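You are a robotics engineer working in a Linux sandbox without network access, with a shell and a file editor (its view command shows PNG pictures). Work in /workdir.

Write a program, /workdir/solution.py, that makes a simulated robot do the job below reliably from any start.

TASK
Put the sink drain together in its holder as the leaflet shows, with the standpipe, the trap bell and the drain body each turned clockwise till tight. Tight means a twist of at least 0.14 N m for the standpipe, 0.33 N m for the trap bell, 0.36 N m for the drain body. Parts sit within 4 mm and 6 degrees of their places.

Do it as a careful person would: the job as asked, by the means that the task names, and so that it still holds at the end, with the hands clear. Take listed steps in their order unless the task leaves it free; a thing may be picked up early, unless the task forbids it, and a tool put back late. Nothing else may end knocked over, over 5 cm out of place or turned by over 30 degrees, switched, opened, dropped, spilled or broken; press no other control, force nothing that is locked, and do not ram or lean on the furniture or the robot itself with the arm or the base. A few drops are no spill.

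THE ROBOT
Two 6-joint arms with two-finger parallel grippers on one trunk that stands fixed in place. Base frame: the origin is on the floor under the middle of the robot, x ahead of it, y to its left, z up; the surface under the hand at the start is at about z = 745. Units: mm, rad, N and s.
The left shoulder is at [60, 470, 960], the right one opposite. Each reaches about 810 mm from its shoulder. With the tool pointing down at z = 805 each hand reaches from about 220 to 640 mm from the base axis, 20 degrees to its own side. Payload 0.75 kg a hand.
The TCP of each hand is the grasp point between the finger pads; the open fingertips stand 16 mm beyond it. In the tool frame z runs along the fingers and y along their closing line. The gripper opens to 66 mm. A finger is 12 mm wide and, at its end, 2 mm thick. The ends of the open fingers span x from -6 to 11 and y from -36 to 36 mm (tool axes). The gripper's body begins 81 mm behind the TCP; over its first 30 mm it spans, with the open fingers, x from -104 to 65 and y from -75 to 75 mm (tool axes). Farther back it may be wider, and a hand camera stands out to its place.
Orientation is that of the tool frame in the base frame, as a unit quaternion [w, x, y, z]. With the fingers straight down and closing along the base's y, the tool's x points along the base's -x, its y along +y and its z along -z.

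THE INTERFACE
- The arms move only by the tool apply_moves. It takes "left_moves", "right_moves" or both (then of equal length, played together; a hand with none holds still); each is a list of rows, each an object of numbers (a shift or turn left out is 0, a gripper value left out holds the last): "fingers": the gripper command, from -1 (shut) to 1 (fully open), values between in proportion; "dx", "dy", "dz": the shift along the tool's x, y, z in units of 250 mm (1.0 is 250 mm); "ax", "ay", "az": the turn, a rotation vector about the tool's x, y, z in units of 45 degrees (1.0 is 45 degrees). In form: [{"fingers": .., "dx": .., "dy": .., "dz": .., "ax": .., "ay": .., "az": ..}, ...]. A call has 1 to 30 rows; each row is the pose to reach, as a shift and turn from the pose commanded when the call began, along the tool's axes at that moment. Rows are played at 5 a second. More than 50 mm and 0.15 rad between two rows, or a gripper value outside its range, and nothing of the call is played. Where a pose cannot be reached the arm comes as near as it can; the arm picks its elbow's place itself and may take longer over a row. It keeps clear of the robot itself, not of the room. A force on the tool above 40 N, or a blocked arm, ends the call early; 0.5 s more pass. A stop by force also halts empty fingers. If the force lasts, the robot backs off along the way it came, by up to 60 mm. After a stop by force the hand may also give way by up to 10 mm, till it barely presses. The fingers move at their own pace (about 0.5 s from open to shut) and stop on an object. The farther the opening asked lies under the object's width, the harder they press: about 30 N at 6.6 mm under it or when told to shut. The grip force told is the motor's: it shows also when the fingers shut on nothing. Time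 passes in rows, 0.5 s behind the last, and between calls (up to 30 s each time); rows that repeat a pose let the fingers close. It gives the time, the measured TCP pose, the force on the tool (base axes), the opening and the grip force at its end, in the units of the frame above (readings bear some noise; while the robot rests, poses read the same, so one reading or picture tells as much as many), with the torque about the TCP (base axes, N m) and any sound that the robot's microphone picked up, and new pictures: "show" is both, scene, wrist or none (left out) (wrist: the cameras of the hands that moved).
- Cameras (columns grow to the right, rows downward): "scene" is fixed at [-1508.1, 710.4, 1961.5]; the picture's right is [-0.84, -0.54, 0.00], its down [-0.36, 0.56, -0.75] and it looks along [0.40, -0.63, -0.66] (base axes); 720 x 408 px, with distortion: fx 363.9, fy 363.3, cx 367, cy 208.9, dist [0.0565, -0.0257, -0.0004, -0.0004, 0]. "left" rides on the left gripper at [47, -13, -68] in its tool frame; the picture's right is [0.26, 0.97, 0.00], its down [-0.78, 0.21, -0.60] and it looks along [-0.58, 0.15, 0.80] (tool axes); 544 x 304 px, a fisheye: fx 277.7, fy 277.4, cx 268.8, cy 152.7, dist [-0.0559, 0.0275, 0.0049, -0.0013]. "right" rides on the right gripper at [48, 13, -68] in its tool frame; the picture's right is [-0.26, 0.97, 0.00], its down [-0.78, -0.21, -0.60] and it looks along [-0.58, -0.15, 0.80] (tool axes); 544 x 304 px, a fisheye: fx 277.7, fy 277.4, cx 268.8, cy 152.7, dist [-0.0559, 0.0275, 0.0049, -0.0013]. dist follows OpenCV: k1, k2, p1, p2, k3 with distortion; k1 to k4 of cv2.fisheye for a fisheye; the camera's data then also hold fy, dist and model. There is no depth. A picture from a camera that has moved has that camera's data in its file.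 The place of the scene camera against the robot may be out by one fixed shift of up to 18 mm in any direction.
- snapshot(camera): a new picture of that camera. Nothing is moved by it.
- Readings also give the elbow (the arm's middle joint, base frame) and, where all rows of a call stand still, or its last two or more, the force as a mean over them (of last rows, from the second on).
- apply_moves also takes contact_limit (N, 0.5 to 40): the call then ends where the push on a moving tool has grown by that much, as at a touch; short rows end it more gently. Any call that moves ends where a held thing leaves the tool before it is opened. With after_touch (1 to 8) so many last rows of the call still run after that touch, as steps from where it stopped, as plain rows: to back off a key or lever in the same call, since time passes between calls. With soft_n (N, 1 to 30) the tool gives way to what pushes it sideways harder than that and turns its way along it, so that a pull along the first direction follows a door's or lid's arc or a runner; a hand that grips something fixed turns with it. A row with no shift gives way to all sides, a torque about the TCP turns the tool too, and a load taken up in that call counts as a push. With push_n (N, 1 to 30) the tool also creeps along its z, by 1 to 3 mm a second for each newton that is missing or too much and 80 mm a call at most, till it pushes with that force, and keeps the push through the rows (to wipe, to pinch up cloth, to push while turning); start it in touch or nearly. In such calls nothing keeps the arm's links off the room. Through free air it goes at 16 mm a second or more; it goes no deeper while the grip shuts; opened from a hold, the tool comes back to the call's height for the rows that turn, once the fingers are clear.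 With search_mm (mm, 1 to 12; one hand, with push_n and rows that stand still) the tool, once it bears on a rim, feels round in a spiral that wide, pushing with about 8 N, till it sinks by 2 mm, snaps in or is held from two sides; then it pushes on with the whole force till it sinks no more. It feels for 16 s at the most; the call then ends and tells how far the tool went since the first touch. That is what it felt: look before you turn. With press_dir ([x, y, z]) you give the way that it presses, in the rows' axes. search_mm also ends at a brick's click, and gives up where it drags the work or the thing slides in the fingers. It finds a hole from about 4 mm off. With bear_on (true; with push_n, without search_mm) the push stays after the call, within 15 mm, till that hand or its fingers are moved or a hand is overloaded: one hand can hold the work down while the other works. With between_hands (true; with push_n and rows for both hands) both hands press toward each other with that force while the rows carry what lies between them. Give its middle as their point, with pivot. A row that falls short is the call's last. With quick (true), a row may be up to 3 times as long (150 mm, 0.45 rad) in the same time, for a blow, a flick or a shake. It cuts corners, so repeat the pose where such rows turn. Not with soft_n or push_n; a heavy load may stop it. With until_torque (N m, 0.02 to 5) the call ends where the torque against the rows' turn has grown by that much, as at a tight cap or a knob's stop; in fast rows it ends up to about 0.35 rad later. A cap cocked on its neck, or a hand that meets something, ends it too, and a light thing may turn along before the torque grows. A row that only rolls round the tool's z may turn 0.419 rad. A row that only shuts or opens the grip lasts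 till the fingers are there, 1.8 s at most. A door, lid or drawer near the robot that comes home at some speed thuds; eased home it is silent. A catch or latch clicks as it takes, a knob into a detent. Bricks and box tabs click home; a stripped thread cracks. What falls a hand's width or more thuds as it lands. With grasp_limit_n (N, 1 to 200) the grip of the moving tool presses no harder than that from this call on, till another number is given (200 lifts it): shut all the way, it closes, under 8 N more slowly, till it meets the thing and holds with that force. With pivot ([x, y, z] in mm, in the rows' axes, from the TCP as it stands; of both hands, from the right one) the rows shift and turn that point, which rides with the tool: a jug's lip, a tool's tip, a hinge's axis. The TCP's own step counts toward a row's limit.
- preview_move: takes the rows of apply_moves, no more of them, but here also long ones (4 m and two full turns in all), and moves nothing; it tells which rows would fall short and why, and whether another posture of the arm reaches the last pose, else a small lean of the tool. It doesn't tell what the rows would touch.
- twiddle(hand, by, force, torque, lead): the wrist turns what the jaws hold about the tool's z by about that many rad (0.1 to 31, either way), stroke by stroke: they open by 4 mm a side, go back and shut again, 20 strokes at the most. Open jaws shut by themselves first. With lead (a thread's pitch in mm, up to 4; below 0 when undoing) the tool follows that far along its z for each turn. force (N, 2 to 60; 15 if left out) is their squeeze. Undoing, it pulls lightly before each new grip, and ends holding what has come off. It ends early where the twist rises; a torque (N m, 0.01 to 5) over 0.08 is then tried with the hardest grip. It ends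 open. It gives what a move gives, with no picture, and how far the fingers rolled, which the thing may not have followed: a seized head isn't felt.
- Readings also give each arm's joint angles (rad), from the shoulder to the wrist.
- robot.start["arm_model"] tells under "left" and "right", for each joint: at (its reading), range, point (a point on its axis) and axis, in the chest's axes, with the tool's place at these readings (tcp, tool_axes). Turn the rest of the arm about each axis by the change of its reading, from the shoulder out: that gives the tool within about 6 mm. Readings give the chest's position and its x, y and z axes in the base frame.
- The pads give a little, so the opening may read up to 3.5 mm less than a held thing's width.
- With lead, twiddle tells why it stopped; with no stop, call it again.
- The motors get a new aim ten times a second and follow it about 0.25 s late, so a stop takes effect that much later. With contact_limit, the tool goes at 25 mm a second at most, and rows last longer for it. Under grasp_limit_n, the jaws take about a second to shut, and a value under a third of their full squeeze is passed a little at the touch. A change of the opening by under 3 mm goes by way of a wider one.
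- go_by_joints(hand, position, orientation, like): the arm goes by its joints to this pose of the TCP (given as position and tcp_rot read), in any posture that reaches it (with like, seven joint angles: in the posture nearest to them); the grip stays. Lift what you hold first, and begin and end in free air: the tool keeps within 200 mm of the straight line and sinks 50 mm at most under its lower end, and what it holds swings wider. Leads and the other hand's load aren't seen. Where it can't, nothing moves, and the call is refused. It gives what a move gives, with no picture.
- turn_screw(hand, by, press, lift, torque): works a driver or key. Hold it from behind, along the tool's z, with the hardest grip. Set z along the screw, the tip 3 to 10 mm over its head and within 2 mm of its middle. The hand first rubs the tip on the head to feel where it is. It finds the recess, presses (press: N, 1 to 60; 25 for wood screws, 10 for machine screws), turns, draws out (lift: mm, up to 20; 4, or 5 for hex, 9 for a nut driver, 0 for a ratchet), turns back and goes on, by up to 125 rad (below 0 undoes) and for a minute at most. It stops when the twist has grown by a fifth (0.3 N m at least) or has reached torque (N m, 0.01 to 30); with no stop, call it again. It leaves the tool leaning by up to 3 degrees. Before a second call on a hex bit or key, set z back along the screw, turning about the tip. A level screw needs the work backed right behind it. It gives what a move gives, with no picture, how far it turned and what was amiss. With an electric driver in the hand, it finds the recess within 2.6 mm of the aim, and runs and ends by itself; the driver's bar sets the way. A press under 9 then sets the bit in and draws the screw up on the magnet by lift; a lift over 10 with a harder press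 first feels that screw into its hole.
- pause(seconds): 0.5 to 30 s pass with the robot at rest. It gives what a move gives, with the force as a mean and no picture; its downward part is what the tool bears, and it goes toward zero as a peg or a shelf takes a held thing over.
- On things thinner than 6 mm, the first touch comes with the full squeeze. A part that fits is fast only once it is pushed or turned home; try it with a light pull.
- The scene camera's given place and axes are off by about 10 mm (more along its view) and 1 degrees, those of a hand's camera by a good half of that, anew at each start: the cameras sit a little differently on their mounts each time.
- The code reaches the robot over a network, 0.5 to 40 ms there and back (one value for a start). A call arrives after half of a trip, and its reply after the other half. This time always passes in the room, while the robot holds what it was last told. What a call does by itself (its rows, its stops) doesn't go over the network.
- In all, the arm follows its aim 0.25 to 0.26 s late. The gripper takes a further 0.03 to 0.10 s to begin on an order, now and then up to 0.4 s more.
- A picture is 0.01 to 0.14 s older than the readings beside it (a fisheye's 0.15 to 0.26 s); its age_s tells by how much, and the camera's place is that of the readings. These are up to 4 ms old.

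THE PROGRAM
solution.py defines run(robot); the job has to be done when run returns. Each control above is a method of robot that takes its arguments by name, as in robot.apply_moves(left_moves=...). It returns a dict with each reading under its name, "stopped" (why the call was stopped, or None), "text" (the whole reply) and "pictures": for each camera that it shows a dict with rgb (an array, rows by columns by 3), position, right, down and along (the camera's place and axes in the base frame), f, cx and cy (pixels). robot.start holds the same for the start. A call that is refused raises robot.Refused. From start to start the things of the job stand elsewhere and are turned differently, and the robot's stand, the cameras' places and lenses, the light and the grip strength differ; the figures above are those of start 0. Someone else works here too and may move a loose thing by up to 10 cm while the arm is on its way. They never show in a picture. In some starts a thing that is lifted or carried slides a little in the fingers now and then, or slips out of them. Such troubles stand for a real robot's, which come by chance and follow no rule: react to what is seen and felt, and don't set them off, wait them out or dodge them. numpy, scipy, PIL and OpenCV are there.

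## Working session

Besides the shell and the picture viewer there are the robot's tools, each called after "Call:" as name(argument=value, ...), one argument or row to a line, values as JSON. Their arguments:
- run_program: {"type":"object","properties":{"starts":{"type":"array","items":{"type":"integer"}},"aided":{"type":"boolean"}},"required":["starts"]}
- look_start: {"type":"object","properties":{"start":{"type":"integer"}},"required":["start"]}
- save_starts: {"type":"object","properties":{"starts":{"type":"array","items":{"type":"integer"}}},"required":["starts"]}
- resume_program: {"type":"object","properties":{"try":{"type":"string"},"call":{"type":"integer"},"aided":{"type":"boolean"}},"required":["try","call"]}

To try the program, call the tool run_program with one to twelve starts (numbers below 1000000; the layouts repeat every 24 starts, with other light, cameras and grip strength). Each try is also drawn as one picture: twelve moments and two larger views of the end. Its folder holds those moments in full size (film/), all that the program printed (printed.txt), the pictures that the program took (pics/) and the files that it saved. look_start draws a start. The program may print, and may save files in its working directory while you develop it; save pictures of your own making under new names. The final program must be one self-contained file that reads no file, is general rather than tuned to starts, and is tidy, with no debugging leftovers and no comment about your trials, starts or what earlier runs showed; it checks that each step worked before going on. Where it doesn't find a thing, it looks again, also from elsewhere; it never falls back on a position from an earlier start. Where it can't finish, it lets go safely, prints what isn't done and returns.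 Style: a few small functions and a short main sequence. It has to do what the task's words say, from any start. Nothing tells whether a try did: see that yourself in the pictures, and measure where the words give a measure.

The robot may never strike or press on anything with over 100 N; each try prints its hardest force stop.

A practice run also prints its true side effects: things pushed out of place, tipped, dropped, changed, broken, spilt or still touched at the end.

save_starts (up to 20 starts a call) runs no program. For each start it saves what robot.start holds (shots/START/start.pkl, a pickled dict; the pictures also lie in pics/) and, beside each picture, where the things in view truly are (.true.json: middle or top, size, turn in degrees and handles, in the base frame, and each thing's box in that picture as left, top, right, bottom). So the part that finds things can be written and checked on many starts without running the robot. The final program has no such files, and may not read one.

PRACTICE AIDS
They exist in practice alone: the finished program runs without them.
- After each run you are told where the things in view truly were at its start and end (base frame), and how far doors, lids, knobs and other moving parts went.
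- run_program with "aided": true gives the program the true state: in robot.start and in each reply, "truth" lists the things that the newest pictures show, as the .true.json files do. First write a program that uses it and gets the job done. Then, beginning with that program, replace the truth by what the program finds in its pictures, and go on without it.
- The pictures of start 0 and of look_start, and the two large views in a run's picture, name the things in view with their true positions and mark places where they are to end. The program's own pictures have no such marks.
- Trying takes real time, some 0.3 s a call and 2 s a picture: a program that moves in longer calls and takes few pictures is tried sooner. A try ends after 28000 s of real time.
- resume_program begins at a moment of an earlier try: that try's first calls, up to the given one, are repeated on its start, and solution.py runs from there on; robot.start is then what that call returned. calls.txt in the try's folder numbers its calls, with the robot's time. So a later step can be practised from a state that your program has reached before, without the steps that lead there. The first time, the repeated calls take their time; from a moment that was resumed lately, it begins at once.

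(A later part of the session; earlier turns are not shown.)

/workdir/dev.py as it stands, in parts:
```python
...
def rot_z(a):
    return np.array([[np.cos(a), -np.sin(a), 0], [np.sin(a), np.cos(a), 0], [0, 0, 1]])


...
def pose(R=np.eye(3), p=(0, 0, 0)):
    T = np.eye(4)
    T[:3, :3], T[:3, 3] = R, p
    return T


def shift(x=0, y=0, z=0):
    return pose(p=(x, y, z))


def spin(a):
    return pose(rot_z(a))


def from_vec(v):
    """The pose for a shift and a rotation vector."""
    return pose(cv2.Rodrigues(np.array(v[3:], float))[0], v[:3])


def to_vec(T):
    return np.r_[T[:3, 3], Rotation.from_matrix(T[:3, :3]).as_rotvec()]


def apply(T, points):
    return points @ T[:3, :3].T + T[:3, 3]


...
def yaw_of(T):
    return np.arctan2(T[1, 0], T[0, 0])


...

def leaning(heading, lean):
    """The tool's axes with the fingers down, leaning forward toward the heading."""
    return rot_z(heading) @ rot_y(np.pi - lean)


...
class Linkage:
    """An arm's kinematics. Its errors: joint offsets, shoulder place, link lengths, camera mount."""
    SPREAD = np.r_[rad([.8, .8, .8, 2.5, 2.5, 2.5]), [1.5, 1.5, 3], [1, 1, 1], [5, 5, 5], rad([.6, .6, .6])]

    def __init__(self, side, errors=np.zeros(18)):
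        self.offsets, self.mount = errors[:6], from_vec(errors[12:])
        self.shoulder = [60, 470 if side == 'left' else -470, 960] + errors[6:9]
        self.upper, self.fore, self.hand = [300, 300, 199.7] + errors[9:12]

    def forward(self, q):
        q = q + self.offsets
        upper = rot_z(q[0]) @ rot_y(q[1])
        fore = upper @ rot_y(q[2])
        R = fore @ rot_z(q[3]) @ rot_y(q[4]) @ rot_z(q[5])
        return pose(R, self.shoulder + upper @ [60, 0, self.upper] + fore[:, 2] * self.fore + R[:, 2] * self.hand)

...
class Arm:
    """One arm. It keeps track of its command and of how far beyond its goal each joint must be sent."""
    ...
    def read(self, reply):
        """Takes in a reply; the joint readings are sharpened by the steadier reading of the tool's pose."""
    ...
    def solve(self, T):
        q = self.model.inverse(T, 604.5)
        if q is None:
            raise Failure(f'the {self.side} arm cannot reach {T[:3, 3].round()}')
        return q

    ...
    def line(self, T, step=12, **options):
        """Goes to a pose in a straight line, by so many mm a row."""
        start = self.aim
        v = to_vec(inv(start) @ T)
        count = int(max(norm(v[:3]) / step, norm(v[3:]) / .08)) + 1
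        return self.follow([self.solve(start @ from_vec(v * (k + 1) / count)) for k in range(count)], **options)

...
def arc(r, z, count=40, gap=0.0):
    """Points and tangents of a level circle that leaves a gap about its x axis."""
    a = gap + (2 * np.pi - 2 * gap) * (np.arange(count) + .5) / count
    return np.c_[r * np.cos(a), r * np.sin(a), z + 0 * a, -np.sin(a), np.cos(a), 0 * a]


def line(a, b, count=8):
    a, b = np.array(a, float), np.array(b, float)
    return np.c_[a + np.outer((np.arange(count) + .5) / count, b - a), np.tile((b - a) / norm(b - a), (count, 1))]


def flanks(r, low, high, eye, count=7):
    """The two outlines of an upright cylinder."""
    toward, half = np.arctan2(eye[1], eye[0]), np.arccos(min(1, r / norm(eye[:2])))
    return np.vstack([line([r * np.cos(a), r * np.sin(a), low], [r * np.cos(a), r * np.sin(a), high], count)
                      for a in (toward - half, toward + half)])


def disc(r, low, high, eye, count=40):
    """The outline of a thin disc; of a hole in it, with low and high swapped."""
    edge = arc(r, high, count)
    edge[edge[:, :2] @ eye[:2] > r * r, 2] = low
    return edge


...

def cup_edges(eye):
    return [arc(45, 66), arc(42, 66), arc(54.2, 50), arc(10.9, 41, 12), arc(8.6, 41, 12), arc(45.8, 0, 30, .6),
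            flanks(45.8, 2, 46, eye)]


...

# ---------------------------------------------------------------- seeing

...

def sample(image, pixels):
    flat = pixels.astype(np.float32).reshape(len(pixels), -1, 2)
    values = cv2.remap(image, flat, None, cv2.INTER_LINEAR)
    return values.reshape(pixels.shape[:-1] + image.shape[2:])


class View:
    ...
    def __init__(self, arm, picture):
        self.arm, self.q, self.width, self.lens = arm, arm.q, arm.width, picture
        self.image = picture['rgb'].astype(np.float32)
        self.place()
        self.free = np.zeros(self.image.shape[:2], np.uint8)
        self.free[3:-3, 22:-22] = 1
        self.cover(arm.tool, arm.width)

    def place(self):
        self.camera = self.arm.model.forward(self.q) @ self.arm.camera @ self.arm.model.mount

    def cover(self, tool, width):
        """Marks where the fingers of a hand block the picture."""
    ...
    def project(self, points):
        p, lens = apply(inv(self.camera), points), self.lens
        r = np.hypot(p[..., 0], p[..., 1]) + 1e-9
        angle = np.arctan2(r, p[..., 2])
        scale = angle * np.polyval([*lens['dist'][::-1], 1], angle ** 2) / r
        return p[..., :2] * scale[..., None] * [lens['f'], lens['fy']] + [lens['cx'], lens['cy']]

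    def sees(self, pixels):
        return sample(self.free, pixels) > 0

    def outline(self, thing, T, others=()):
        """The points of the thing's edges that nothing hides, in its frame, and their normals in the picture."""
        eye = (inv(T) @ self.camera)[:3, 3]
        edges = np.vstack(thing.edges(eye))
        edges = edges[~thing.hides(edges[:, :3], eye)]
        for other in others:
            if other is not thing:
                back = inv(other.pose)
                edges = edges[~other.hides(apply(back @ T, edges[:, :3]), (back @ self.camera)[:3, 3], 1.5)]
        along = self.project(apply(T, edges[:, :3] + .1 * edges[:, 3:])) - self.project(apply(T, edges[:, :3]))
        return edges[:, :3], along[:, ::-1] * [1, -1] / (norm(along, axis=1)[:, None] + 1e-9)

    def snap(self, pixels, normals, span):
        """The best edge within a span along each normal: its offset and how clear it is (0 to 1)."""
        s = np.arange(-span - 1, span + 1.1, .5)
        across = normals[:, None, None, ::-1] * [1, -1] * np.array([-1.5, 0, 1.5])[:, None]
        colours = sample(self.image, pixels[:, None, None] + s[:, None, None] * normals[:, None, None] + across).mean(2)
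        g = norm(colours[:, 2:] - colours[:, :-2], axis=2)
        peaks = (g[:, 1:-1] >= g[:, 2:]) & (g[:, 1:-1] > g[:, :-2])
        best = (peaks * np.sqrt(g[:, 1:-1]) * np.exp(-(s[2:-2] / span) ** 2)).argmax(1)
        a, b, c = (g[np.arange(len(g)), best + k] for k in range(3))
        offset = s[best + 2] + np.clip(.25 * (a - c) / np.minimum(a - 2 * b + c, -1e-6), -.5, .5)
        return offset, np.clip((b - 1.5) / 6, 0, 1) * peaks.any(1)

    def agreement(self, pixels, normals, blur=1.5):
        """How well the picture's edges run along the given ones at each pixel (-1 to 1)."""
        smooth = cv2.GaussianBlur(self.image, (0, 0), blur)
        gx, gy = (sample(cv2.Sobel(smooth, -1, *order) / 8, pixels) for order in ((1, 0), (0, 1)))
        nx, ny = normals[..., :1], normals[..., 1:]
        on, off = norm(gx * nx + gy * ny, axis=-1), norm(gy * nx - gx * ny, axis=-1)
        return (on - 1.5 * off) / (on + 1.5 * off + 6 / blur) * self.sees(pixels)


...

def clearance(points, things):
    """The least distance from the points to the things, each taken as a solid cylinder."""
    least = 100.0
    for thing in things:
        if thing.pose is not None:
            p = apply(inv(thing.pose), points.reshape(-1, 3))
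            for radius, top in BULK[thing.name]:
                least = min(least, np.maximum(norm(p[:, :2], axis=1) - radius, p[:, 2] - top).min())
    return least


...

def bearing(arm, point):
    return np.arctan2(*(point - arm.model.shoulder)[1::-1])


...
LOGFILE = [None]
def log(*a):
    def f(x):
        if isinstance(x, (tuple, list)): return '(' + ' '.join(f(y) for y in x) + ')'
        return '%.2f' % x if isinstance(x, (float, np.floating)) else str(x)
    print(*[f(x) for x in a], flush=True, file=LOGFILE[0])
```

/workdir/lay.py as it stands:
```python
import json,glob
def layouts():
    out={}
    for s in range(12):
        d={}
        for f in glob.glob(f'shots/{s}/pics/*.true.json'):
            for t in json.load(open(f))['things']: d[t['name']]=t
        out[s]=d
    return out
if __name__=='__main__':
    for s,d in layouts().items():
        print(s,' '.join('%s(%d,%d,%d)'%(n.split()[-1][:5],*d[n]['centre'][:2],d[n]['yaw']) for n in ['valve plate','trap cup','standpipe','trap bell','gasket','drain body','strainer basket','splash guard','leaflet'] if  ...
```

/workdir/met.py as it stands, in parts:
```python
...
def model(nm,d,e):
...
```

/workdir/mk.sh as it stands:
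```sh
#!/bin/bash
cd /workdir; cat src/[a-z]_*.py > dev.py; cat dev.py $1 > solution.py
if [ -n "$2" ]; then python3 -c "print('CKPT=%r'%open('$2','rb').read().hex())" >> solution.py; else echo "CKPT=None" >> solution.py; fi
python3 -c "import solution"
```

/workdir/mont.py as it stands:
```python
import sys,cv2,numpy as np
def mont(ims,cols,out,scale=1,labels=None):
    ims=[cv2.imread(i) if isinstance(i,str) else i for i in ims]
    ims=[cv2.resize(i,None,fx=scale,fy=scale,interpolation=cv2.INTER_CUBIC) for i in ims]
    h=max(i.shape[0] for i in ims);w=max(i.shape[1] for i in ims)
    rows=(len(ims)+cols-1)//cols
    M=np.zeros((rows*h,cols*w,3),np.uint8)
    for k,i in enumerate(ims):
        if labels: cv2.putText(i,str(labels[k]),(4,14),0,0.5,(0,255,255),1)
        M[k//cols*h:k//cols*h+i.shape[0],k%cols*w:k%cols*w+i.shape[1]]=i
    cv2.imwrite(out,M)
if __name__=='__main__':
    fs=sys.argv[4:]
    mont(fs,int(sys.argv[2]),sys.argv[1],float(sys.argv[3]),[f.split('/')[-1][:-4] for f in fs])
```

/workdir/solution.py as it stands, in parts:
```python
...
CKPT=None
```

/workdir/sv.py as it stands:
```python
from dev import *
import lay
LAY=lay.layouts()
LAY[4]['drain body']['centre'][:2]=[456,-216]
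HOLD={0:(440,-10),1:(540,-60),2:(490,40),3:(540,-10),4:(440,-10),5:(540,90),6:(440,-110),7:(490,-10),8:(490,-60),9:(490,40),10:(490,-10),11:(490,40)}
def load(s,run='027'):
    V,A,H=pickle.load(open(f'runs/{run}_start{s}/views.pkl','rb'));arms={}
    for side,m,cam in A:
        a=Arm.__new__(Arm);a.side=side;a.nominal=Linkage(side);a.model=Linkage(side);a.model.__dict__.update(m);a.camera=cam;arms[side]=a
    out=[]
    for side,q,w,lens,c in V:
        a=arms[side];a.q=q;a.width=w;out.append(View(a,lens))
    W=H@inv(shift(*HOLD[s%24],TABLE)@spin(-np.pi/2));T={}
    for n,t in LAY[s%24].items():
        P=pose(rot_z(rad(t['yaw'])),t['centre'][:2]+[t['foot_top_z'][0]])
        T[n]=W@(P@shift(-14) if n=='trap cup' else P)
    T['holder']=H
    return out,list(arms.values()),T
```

View /workdir/v/a.png

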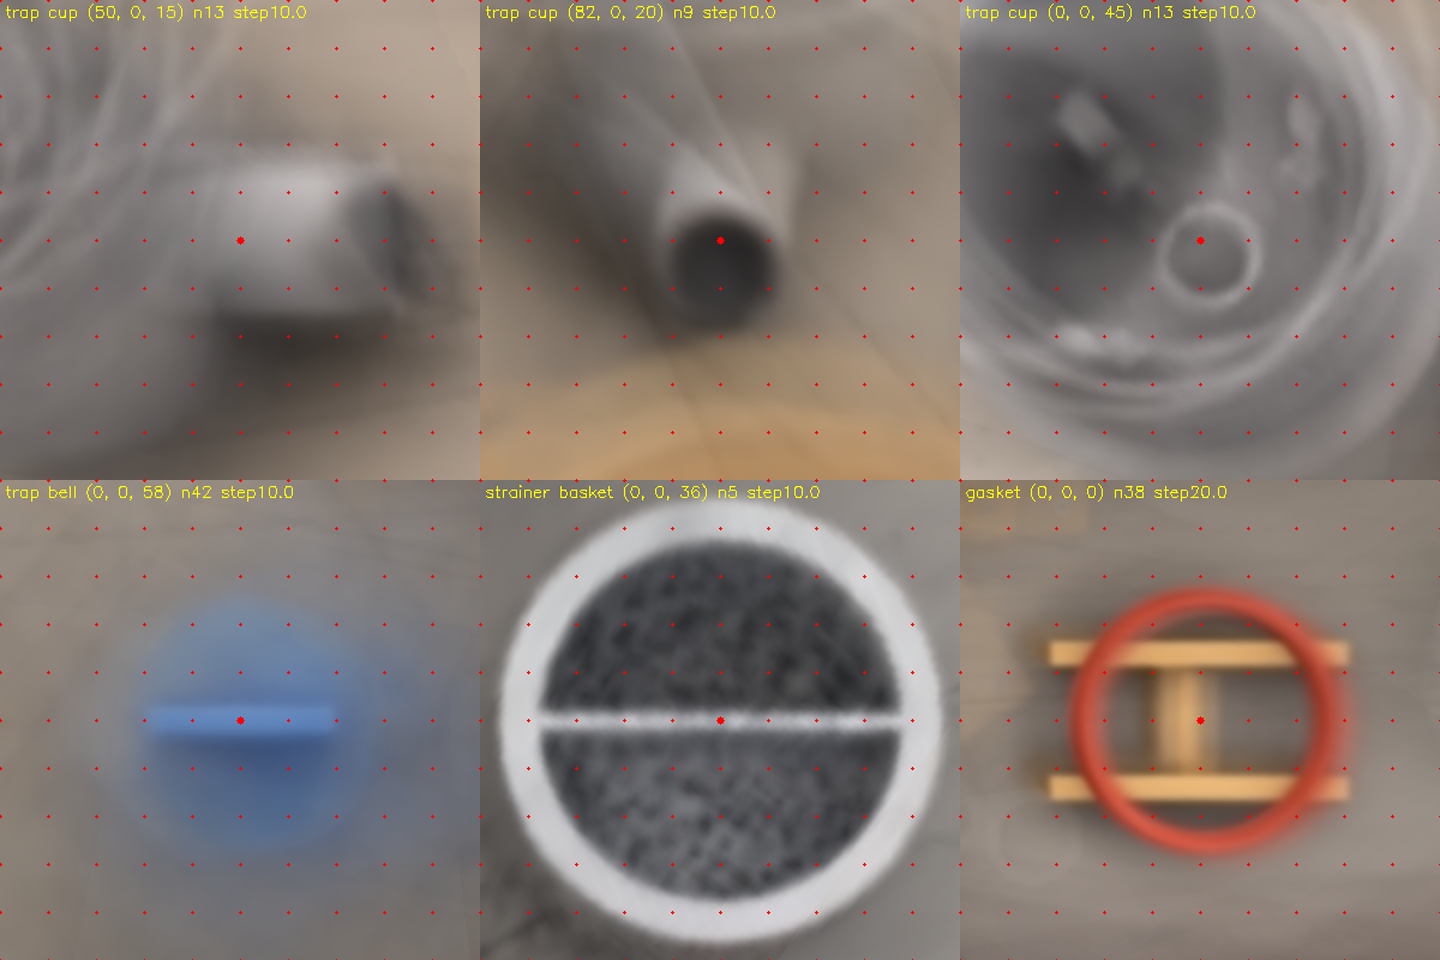

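```bash
cd /workdir; cp -r src src_old; python3 - <<'E'
s=open('src/b_vision.py').read()
a=s.index('def cup_edges');b=s.index('# ---------------------------------------------------------------- seeing')
s=s[:a]+'''def spout_edges(eye):
    eye = np.roll(eye, -1) - [0, 14, 0]
    end = arc(14, 82, 16)
    facing = [end, arc(11, 82, 12)] if eye[2] > 82 else [end[end[:, :2] @ eye[:2] > 196]]
    return [np.vstack([flanks(14, 54, 82, eye, 6), *facing])[:, [2, 0, 1, 5, 3, 4]] + [0, 0, 14, 0, 0, 0]]


def cup_edges(eye):
    return [arc(45, 66), arc(42, 66), arc(54.2, 50), arc(10.9, 41, 12), arc(8.6, 41, 12), arc(45.8, 0, 30, .6),
            flanks(45.8, 2, 46, eye), *spout_edges(eye)]


def pipe_edges(eye):
    return [arc(16.3, 44, 24), arc(12.2, 44, 20), arc(16.2, 0, 24), flanks(16.2, 0, 44, eye)]


def fin_edges(eye):
    return [line([-19, y, 58], [19, y, 58]) for y in (-3, 3)] + [line([x, -3, 58], [x, 3, 58], 2) for x in (-20, 20)]


def bell_edges(eye):
    return [arc(28.4, 43.3, 36), arc(28.4, 0, 36), flanks(28.4, 0, 43, eye), *fin_edges(eye)]


def rest_edges(eye):
    return [line([-60, y, 0], [60, y, 0], 14) for y in (-33, -23, 23, 33)]


def gasket_edges(eye):
    return [disc(54.3, 0, 5, eye, 48), disc(46.9, 5, 0, eye, 48)]


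def body_edges(eye):
    return [arc(60, 95, 48), arc(48.4, 95), arc(54.9, 0), arc(54.9, 14.6, 30), flanks(46.2, 20, 80, eye, 10)]


def bar_edges(eye):
    return [line([-36, y, 36], [36, y, 36], 12) for y in (-1.5, 1.5)]


def basket_edges(eye):
    return [arc(46.1, 36, 44), arc(37.7, 36), *bar_edges(eye)]


def guard_edges(eye):
    return [disc(45.3, 0, 7.3, eye, 56), arc(9.3, 27, 12)]


# ---------------------------------------------------------------- the things of the job

@dataclass
class Grip:
    """Where the fingers pinch a part."""
    radius: float  # from its axis
    height: float
    along: float  # the pinched spot's place on the fingers, beyond the TCP
    width: float  # what the opening then reads
    opening: float  # before and after
    lean: float = 45  # the most that the hand may lean, in degrees
    headings: tuple = range(0, 360, 10)  # of the hand against the part's x, in degrees


@dataclass(eq=False)
class Thing:
    name: str
    bulk: list  # cylinders that hold it, as (radius, top)
    tubes: list = ()  # its solid, as (inner radius, outer radius, bottom, top)
    edges: callable = None  # the edges that an eye in the thing's frame may see
    face: tuple = None  # a ring on top that stands out: colour weights, inner and outer radius, height
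    grip: Grip = None
    base: 'Thing' = None  # what it goes into
    levels: tuple = None  # its height over the table: clear of all, just over the fit, set in, turned tight
    key: callable = None  # the edges that tell how it is turned
    period: float = np.pi  # of that turn
    slack: float = np.pi  # by how much it may be turned otherwise than its goal
    pose: np.ndarray = None

    def hides(self, points, eye, margin=-.5):
        """Which points it hides from the eye, all in its own frame."""
        ray, hidden = eye - points, np.zeros(len(points), bool)
        nearest = -(points[:, :2] * ray[:, :2]).sum(1) / (ray[:, :2] ** 2).sum(1)
        for inner, outer, low, high in self.tubes:
            ends = np.sort(np.clip(([[low + .3], [high - .3]] - points[:, 2]) / ray[:, 2], 0, 1), 0)
            r = [norm(points[:, :2] + t[:, None] * ray[:, :2], axis=1) for t in (*ends, np.clip(nearest, *ends))]
            hidden |= (ends[1] > ends[0]) & (r[2] < outer + margin) & (np.maximum(r[0], r[1]) > inner - margin)
        return hidden


PALE, DARK, RED, BLUE = (.33, .33, .33), (-.33, -.33, -.33), (1, -1, 0), (-1, 0, 1)
BETWEEN_RAILS = [h for h in range(0, 360, 10) if h % 180 not in (40, 50, 60, 70, 110, 120, 130, 140)]

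HOLDER = Thing('holder', [(62, 34), (100, 11)], [(48, 62, 10, 33.5)], holder_edges)
REST = Thing('gasket rest', [(70, 12)])
CUP = Thing('trap cup', [(54, 66), (82, 28)], [(42, 45.5, 0, 66), (42, 54.2, 46, 50), (0, 43, 0, 30)], cup_edges,
            (PALE, 42, 45, 66), Grip(43.5, 61, 9, 2.6, 22), HOLDER, (48, 39, 12, 12), spout_edges, 2 * np.pi, 0)
PIPE = Thing('standpipe', [(17, 44)], [(0, 16.2, 0, 44)], pipe_edges,
             (PALE, 12.2, 16.3, 44), Grip(0, 35, 5, 31, 50, 40), CUP, (88, 58, 48, 42))
BELL = Thing('trap bell', [(29, 58)], [(0, 28.4, 0, 43.3), (0, 12, 43, 56)], bell_edges,
             (BLUE, 0, 28.4, 43.3), Grip(0, 36, 8, 57, 66), CUP, (96, 66, 54, 52), fin_edges, slack=rad(20))
GASKET = Thing('gasket', [(55, 5)], [(47, 54.3, 0, 5)], gasket_edges,
               (RED, 47, 54.3, 5), Grip(50.6, 4, 12, 6.4, 20, 50, BETWEEN_RAILS), CUP, (120, 81, 62, 62), rest_edges)
BODY = Thing('drain body', [(60, 95)], [(48.4, 60, 92, 95), (44, 46.2, 0, 92), (0, 54.9, 0, 14.6)], body_edges,
             (PALE, 48.4, 60, 95), Grip(54, 93, 8, 12, 30), CUP, (120, 84, 69, 67))
BASKET = Thing('strainer basket', [(46, 36)], [(0, 38, 0, 34)], basket_edges,
               (PALE, 37.7, 46.1, 36), Grip(0, 29, 7, 1.9, 22, 35, (0, 180)), BODY, (172, 134, 114, 114), bar_edges,
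               slack=0)
GUARD = Thing('splash guard', [(46, 8), (10, 27)], [(0, 9.3, 7, 27), (0, 45, 0, 7)], guard_edges,
              (DARK, 0, 45.3, 7.3), Grip(0, 20, 9, 18.4, 40), BODY, (174, 168, 150, 150))
FIN = Grip(0, 54, 9, 4.8, 30)
PARTS = [CUP, PIPE, BELL, GASKET, BODY, BASKET, GUARD]


def known(*but):
    """The things whose places are known, but for some."""
    return [thing for thing in (HOLDER, REST, *PARTS) if thing.pose is not None and thing not in but]


'''+s[b:]
s=s.replace('''        self.image = picture['rgb'].astype(np.float32)
        self.place()
''','''        self.image = picture['rgb'].astype(np.float32)
        self.slopes = [cv2.Sobel(cv2.GaussianBlur(self.image, (0, 0), 1.5), -1, *order) / 8 for order in ((1, 0), (0, 1))]
        self.camera = arm.tool @ arm.camera @ arm.model.mount
''').replace('''    def place(self):
        self.camera = self.arm.model.forward(self.q) @ self.arm.camera @ self.arm.model.mount

''','').replace("self.arm, self.q, self.width, self.lens = arm, arm.q, arm.width, picture","self.arm, self.q, self.lens = arm, arm.q, picture")
a=s.index('    def outline');b=s.index('    def snap')
s=s[:a]+'''    def outline(self, thing, T, shape=None):
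        """The thing's edge points that are in sight: in its frame, in the picture, and their normals there."""
        eye = (inv(T) @ self.camera)[:3, 3]
        edges = np.vstack((shape or thing.edges)(eye))
        edges = edges[~thing.hides(edges[:, :3], eye)]
        for other in known(thing):
            back = inv(other.pose)
            edges = edges[~other.hides(apply(back @ T, edges[:, :3]), (back @ self.camera)[:3, 3], 1.5)]
        edges = edges[self.sees(self.project(apply(T, edges[:, :3])))]
        pixels = self.project(apply(T, edges[:, :3]))
        along = self.project(apply(T, edges[:, :3] + .1 * edges[:, 3:])) - pixels
        return edges[:, :3], pixels, along[:, ::-1] * [1, -1] / (norm(along, axis=1)[:, None] + 1e-9)

'''+s[b:]
s=s.replace('''def sample(image, pixels):
    flat = pixels.astype(np.float32).reshape(len(pixels), -1, 2)
    values = cv2.remap(image, flat, None, cv2.INTER_LINEAR)
''','''def sample(image, pixels):
    values = np.zeros(0)
    if len(pixels):
        values = cv2.remap(image, pixels.astype(np.float32).reshape(len(pixels), -1, 2), None, cv2.INTER_LINEAR)
''')
a=s.index('    def agreement')
s=s[:a]+'''    def agreement(self, pixels, normals):
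        """How well the picture's edges run along the given ones at each pixel (-1 to 1)."""
        gx, gy = (sample(slope, pixels) for slope in self.slopes)
        nx, ny = normals[..., :1], normals[..., 1:]
        on, off = norm(gx * nx + gy * ny, axis=-1), norm(gy * nx - gx * ny, axis=-1)
        return (on - 1.5 * off) / (on + 1.5 * off + 3.5) * self.sees(pixels)


@dataclass
class Fit:
    pose: np.ndarray
    information: np.ndarray  # of a small shift and turn in the thing's frame
    quality: float  # the share of its visible outline that lies on edges
    count: int

    @property
    def good(self):
        return self.count > 20 and self.quality > .55


def fit(thing, T, views, spread, spans=(6, 4, 3, 2, 2)):
    """Pulls a thing's outline onto the pictures' edges, starting at a pose that is off by about the spread."""
    start, prior, small = T, np.diag(1 / np.square(spread)), np.array([.1, .1, .1, .001, .001, .001])
    for span in spans:
        rows = [np.zeros((0, 8))]
        for view in views:
            points, pixels, normals = view.outline(thing, T)
            J = [((view.project(apply(T @ from_vec(v), points)) - pixels) * normals).sum(1) for v in np.diag(small)]
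            rows.append(np.c_[np.transpose(J) / small, *view.snap(pixels, normals, span)])
        rows = np.vstack(rows)
        J, offset, clear, step = rows[:, :6], rows[:, 6], rows[:, 7], np.zeros(6)
        for scale in (.7, .5, .35):
            weight = clear / (1 + ((offset - J @ step) / (scale * span)) ** 2) ** 2
            information = J.T * weight @ J
            step = np.linalg.solve(information + prior, J.T * weight @ offset - prior @ to_vec(inv(start) @ T))
        T = T @ from_vec(step)
    return Fit(T, information, (clear * (abs(offset - J @ step) < .9)).sum() / max(len(J), 1), len(J))


def best_turn(part, T, views, turns):
    """The pose turned about its axis so that the part's spout, fin or bar agrees best with the pictures."""
    def score(turn):
        marks = np.concatenate([view.agreement(*view.outline(part, T @ spin(turn), part.key)[1:]) for view in views])
        return marks.sum() / (len(marks) + 12)
    return T @ spin(max(turns, key=score)) if part.key else T


def face_spots(part, views, level, count=3):
    """The places over the table, best first, where the pictures show a ring like the part's face."""
    tint, inner, outer, height = part.face
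    grid = HOLDER.pose[:3, 3] + np.moveaxis(np.mgrid[-300:330:2, -520:480:2, 0:1][..., 0], 0, -1) + [0, 0, level]
    k = np.mgrid[-66:67:2, -66:67:2]
    r = np.hypot(*k) + 1e-6
    ring = sum(sign * np.exp(-((r - R) / 1.5) ** 2) / R for sign, R in ((1, inner), (-1, outer)) if R)
    ring, total, seen = ring / abs(ring).sum(), 0, .6
    for view in views:
        pixels = view.project(grid + [0, 0, height])
        free = cv2.erode(view.sees(pixels).astype(np.float32), np.ones((3, 3)))
        slope = np.array(np.gradient(cv2.GaussianBlur(sample(np.log(view.image + 12) @ tint, pixels), (0, 0), .6)))
        slope *= free / (norm(slope, axis=0) + .06)
        total += sum(cv2.filter2D(slope[i], -1, ring * k[i] / r) for i in (0, 1))
        seen += cv2.filter2D(free, -1, abs(ring))
    score, spots = (total / seen).ravel(), grid.reshape(-1, 3)
    score[norm(spots - HOLDER.pose[:3, 3], axis=1) < 70] = 0
    for _ in range(count):
        best = score.argmax()
        yield score[best], spots[best]
        score[norm(spots - spots[best], axis=1) < 25] = 0


def search(part, views):
    """The pose of a part that stands loose, or None if the pictures don't show it."""
    levels = (0, REST.bulk[0][1]) if part is GASKET else (0,)
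    spots = [spot for level in levels for spot in face_spots(part, views, level)]
    for score, spot in sorted(spots, key=lambda item: -item[0]):
        T = best_turn(part, shift(*spot), views, np.arange(0, part.period, rad(3)))
        found = fit(part, T, views, [4, 4, .5, .002, .002, .04])
        log('  search', part.name, score, found.quality, found.count, found.pose[:3, 3], np.degrees(yaw_of(found.pose)))
        if score > .2 and found.good:
            return upright(found.pose, spot[2])
    return None

'''
open('src/b_vision.py','w').write(s)
s=open('src/a_core.py').read()
s=s.replace('''def leaning(''','''def upright(T, z):
    """The pose stood up straight, at a height."""
    return pose(rot_z(yaw_of(T)), [*T[:2, 3], z])


def leaning(''').replace("SPREAD = np.r_[rad([.8, .8, .8, 2.5, 2.5, 2.5]), [1.5, 1.5, 3], [1, 1, 1], [5, 5, 5], rad([.6, .6, .6])]","SPREAD = np.r_[rad([.8, .6, .6, 2.5, 2.5, 3.5]), [1.5, 1.5, 2], [.7, .7, .7], [4.5, 4.5, 9], rad([.6, .6, .6])]")
open('src/a_core.py','w').write(s)
E
cat > src/y_dev.py <<'E'
def draw(view, items, S=2):
    I = cv2.resize(view.lens['rgb'][:, :, ::-1], None, fx=S, fy=S, interpolation=cv2.INTER_CUBIC)
    for thing, T in items:
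        p, px, n = view.outline(thing, T)
        off, c = view.snap(px, n, 2)
        for u, o, w in zip(px, off, c):
            cv2.circle(I, tuple(np.round(((u + .5) * S - .5) * 16).astype(int)), 16, (0, 255, 0) if abs(o) < 1 and w > .2 else (0, 0, 255), -1, cv2.LINE_AA, 4)
    return cv2.rotate(I, cv2.ROTATE_180)
DEV = dict(pic=0, robot=None, arms=None)
def show(tag, views, *items):
    for view in views:
        DEV['pic'] += 1
        name = 'd%03d_%s_%s' % (DEV['pic'], tag.replace(' ', '_'), view.arm.side[0])
        cv2.imwrite(name + '.jpg', draw(view, items), [1, 85])
        if hasattr(view, 'call'):
            DEV.setdefault('shown', []).append((name, view.call, view.arm.side, view.camera, np.packbits(view.free), [(t.name, T) for t, T in items], {t.name: t.pose for t in known()}))
def deg(v): return v * [1, 1, 1, 57.3, 57.3, 57.3]
def truth(reply, *parts):
    return [(t['name'][-4:], t['centre'], t['yaw'], t['tilt'], t['foot_top_z'][0]) for t in reply.get('truth', []) if t['name'] in [p.name for p in parts]]
class Counting:
    def __init__(s, robot): s.r = robot; s.n = 0; s.start = robot.start; s.Refused = robot.Refused; DEV['robot'] = s
    def __getattr__(s, k):
        f = getattr(s.r, k)
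        def g(**kw):
            s.n += 1
            o = f(**kw)
            for l in o['text'].split('\n'):
                if any(w in l for w in ('sound', 'heard', 'click', 'thud', 'crack')): log('SOUND', s.n, l)
            return o
        return g
def checkpoint(tag, arms, **extra):
    r = arms[0].robot
    A = [dict({k: v for k, v in a.__dict__.items() if k not in ('robot', 'reply', 'model', 'nominal')}, model=a.model.__dict__) for a in arms]
    log('CHECKPOINT', tag, r.n)
    pickle.dump((r.n, A, [t.pose for t in (HOLDER, REST, *PARTS)], dict(extra, tag=tag)), open('ck_%s_%d.pkl' % (tag.replace(' ', '_'), r.n), 'wb'))
def restore(robot):
    robot.n, A, P, extra = pickle.loads(bytes.fromhex(CKPT))
    arms = []
    for d in A:
        a = Arm.__new__(Arm); a.__dict__.update(d); a.robot = robot; a.nominal = Linkage(a.side)
        a.model = Linkage(a.side); a.model.__dict__.update(d['model']); a.reply = robot.start; arms.append(a)
    for t, p in zip((HOLDER, REST, *PARTS), P): t.pose = p
    return arms, extra
_look = Arm.look
def _counted_look(self):
    v = _look(self); v.call = getattr(self.robot, 'n', 0); return v
Arm.look = _counted_look
E
python3 - <<'E'
s=open('/workdir/src/d_plan.py').read()
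a=s.index('def clearance')
open('/workdir/src/d_plan.py','w').write(s[:a]+'''def bearing(arm, point):
    return np.arctan2(*(point - arm.model.shoulder)[1::-1])
''')
E
./mk.sh /dev/null; cat > t.py <<'E'
from sv import *
import dev,time
LOGFILE[0]=open('v/log.txt','w')
for s in range(12):
    V,A,T=load(s);row=[];t0=time.time()
    for t in PARTS:t.pose=None
    HOLDER.pose=T['holder']
    for t in PARTS:
        P=t.pose=search(t,V[:6])
        if P is None: row.append(t.name[-4:]+' None');continue
        d=inv(T[t.name])@P
        row.append('%s %.1f z%d'%(t.name[-4:],norm(d[:2,3]),d[2,3])+(' y%.1f'%np.degrees((yaw_of(d)+t.period/2)%t.period-t.period/2) if t.key else ''))
    print(s,' | '.join(row),'%.1fs'%(time.time()-t0))
E
python3 t.py; for n in cup pipe bell gasket body basket guard; do echo $n $(grep "$n 0" v/log.txt | sed "s/.*$n //" | cut -d' ' -f2 | sort | tr '\n' ' '); done; ls runs/027_start0/pics | sed -n 7,12p
```

```text
0  cup 0.9 z0 y0.9 | pipe 0.3 z0 | bell 0.5 z0 y0.9 | sket 0.2 z0 y-0.9 | body 0.6 z0 | sket 0.9 z0 y3.3 | uard 0.5 z0 5.8s
1  cup 1.5 z0 y1.9 | pipe 2.2 z0 | bell 2.3 z0 y-6.6 | sket 2.9 z0 y-0.8 | body 2.8 z0 | sket 5.5 z0 y-5.7 | uard 1.6 z0 5.6s
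2  cup 1.6 z0 y2.5 | pipe 2.0 z0 | bell 1.5 z0 y-0.7 | sket 0.4 z0 y0.9 | body 0.7 z0 | sket 0.3 z0 y-0.1 | uard 0.2 z0 5.2s
3  cup 0.2 z0 y1.8 | pipe 0.5 z0 | bell 0.6 z0 y-1.7 | sket 0.8 z0 y0.7 | body 0.7 z0 | sket 1.9 z0 y-8.9 | uard 0.4 z0 6.1s
4  cup 0.7 z0 y1.4 | pipe 0.6 z0 | bell 0.7 z0 y0.1 | sket 0.4 z0 y0.4 | body 0.9 z0 | sket 0.7 z0 y-8.6 | uard 0.4 z0 5.4s
5  cup 1.7 z0 y1.2 | pipe 0.3 z0 | bell 0.9 z0 y-0.1 | sket 0.8 z0 y0.1 | body 0.4 z0 | sket 0.4 z0 y7.0 | uard 1.3 z0 5.5s
6  cup 0.4 z0 y1.2 | pipe 0.5 z0 | bell 0.3 z0 y2.6 | sket 0.2 z0 y-1.3 | body 0.4 z0 | sket 0.4 z0 y-0.2 | uard 0.1 z0 4.8s
7  cup 0.4 z0 y0.7 | pipe 0.7 z0 | bell 0.9 z0 y0.5 | sket 0.5 z0 y-1.3 | body 0.6 z0 | sket 0.1 z0 y-0.0 | uard 0.3 z0 5.3s
8  cup 0.8 z0 y-19.3 | pipe 0.4 z0 | bell 0.9 z0 y-5.1 | sket 0.6 z0 y-0.8 | body 1.2 z0 | sket 2.1 z0 y-2.0 | uard 0.7 z0 5.1s
9  cup 1.5 z0 y2.2 | pipe 1.7 z0 | bell 0.4 z0 y-1.8 | sket 2.0 z0 y-0.0 | body 1.3 z0 | sket 1.9 z0 y-8.0 | uard 1.0 z0 5.6s
10  cup 2.6 z0 y3.2 | pipe 0.1 z0 | bell 0.8 z0 y2.2 | sket 1.0 z0 y-0.0 | body 1.1 z0 | sket 1.1 z0 y-0.1 | uard 0.3 z0 5.3s
11  cup 0.5 z0 y1.0 | pipe 0.8 z0 | bell 0.8 z0 y-4.8 | sket 0.3 z0 y-0.8 | body 0.4 z0 | sket 0.8 z0 y-2.5 | uard 0.6 z0 5.4s
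cup 0.64 0.69 0.79 0.80 0.81 0.81 0.82 0.82 0.82 0.86 0.87 0.89
pipe 0.73 0.74 0.76 0.81 0.84 0.86 0.87 0.89 0.92 0.92 0.95 0.98
bell 0.71 0.81 0.82 0.85 0.86 0.86 0.90 0.93 0.93 0.95 0.95 0.95
gasket 0.55 0.71 0.80 0.82 0.83 0.83 0.83 0.84 0.89 0.89 0.89 0.90 0.93
body 0.70 0.78 0.79 0.79 0.80 0.80 0.80 0.81 0.81 0.84 0.84 0.85
basket 0.85 0.86 0.86 0.89 0.89 0.91 0.91 0.96 0.96 0.99 0.99 1.00
guard 0.81 0.86 0.86 0.90 0.92 0.94 0.95 0.96 0.96 0.96 0.97 0.98
008_left.json
008_left.png
010_left.json
010_left.png
013_left.json
013_left.png
```

```bash
cd /workdir; cat > t.py <<'E'
from sv import *
from mont import mont
LOGFILE[0]=open('v/log.txt','w')
ims=[]
for s,t in ((8,CUP),(10,CUP),(3,BASKET),(4,BASKET),(1,BELL),(8,BELL)):
    V,A,T=load(s)
    for p in PARTS:p.pose=T[p.name]
    HOLDER.pose=T['holder'];P=search(t,V[:6])
    vs=sorted(V[:6],key=lambda v:-len(v.outline(t,P)[0]))[:2]
    for v in vs:
        c=v.project(P[:3,3]+[0,0,30]).astype(int);S=5
        for items in ([],[(t,P)]):
            I=cv2.rotate(draw(v,items,S),cv2.ROTATE_180);I=cv2.copyMakeBorder(I,300,300,300,300,0)
            ims.append(I[c[1]*S+120:c[1]*S+480,c[0]*S+60:c[0]*S+540][::-1,::-1].copy())
mont(ims,4,'v/a.png',.75)
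E
python3 t.py
```

```text
(no output)
```

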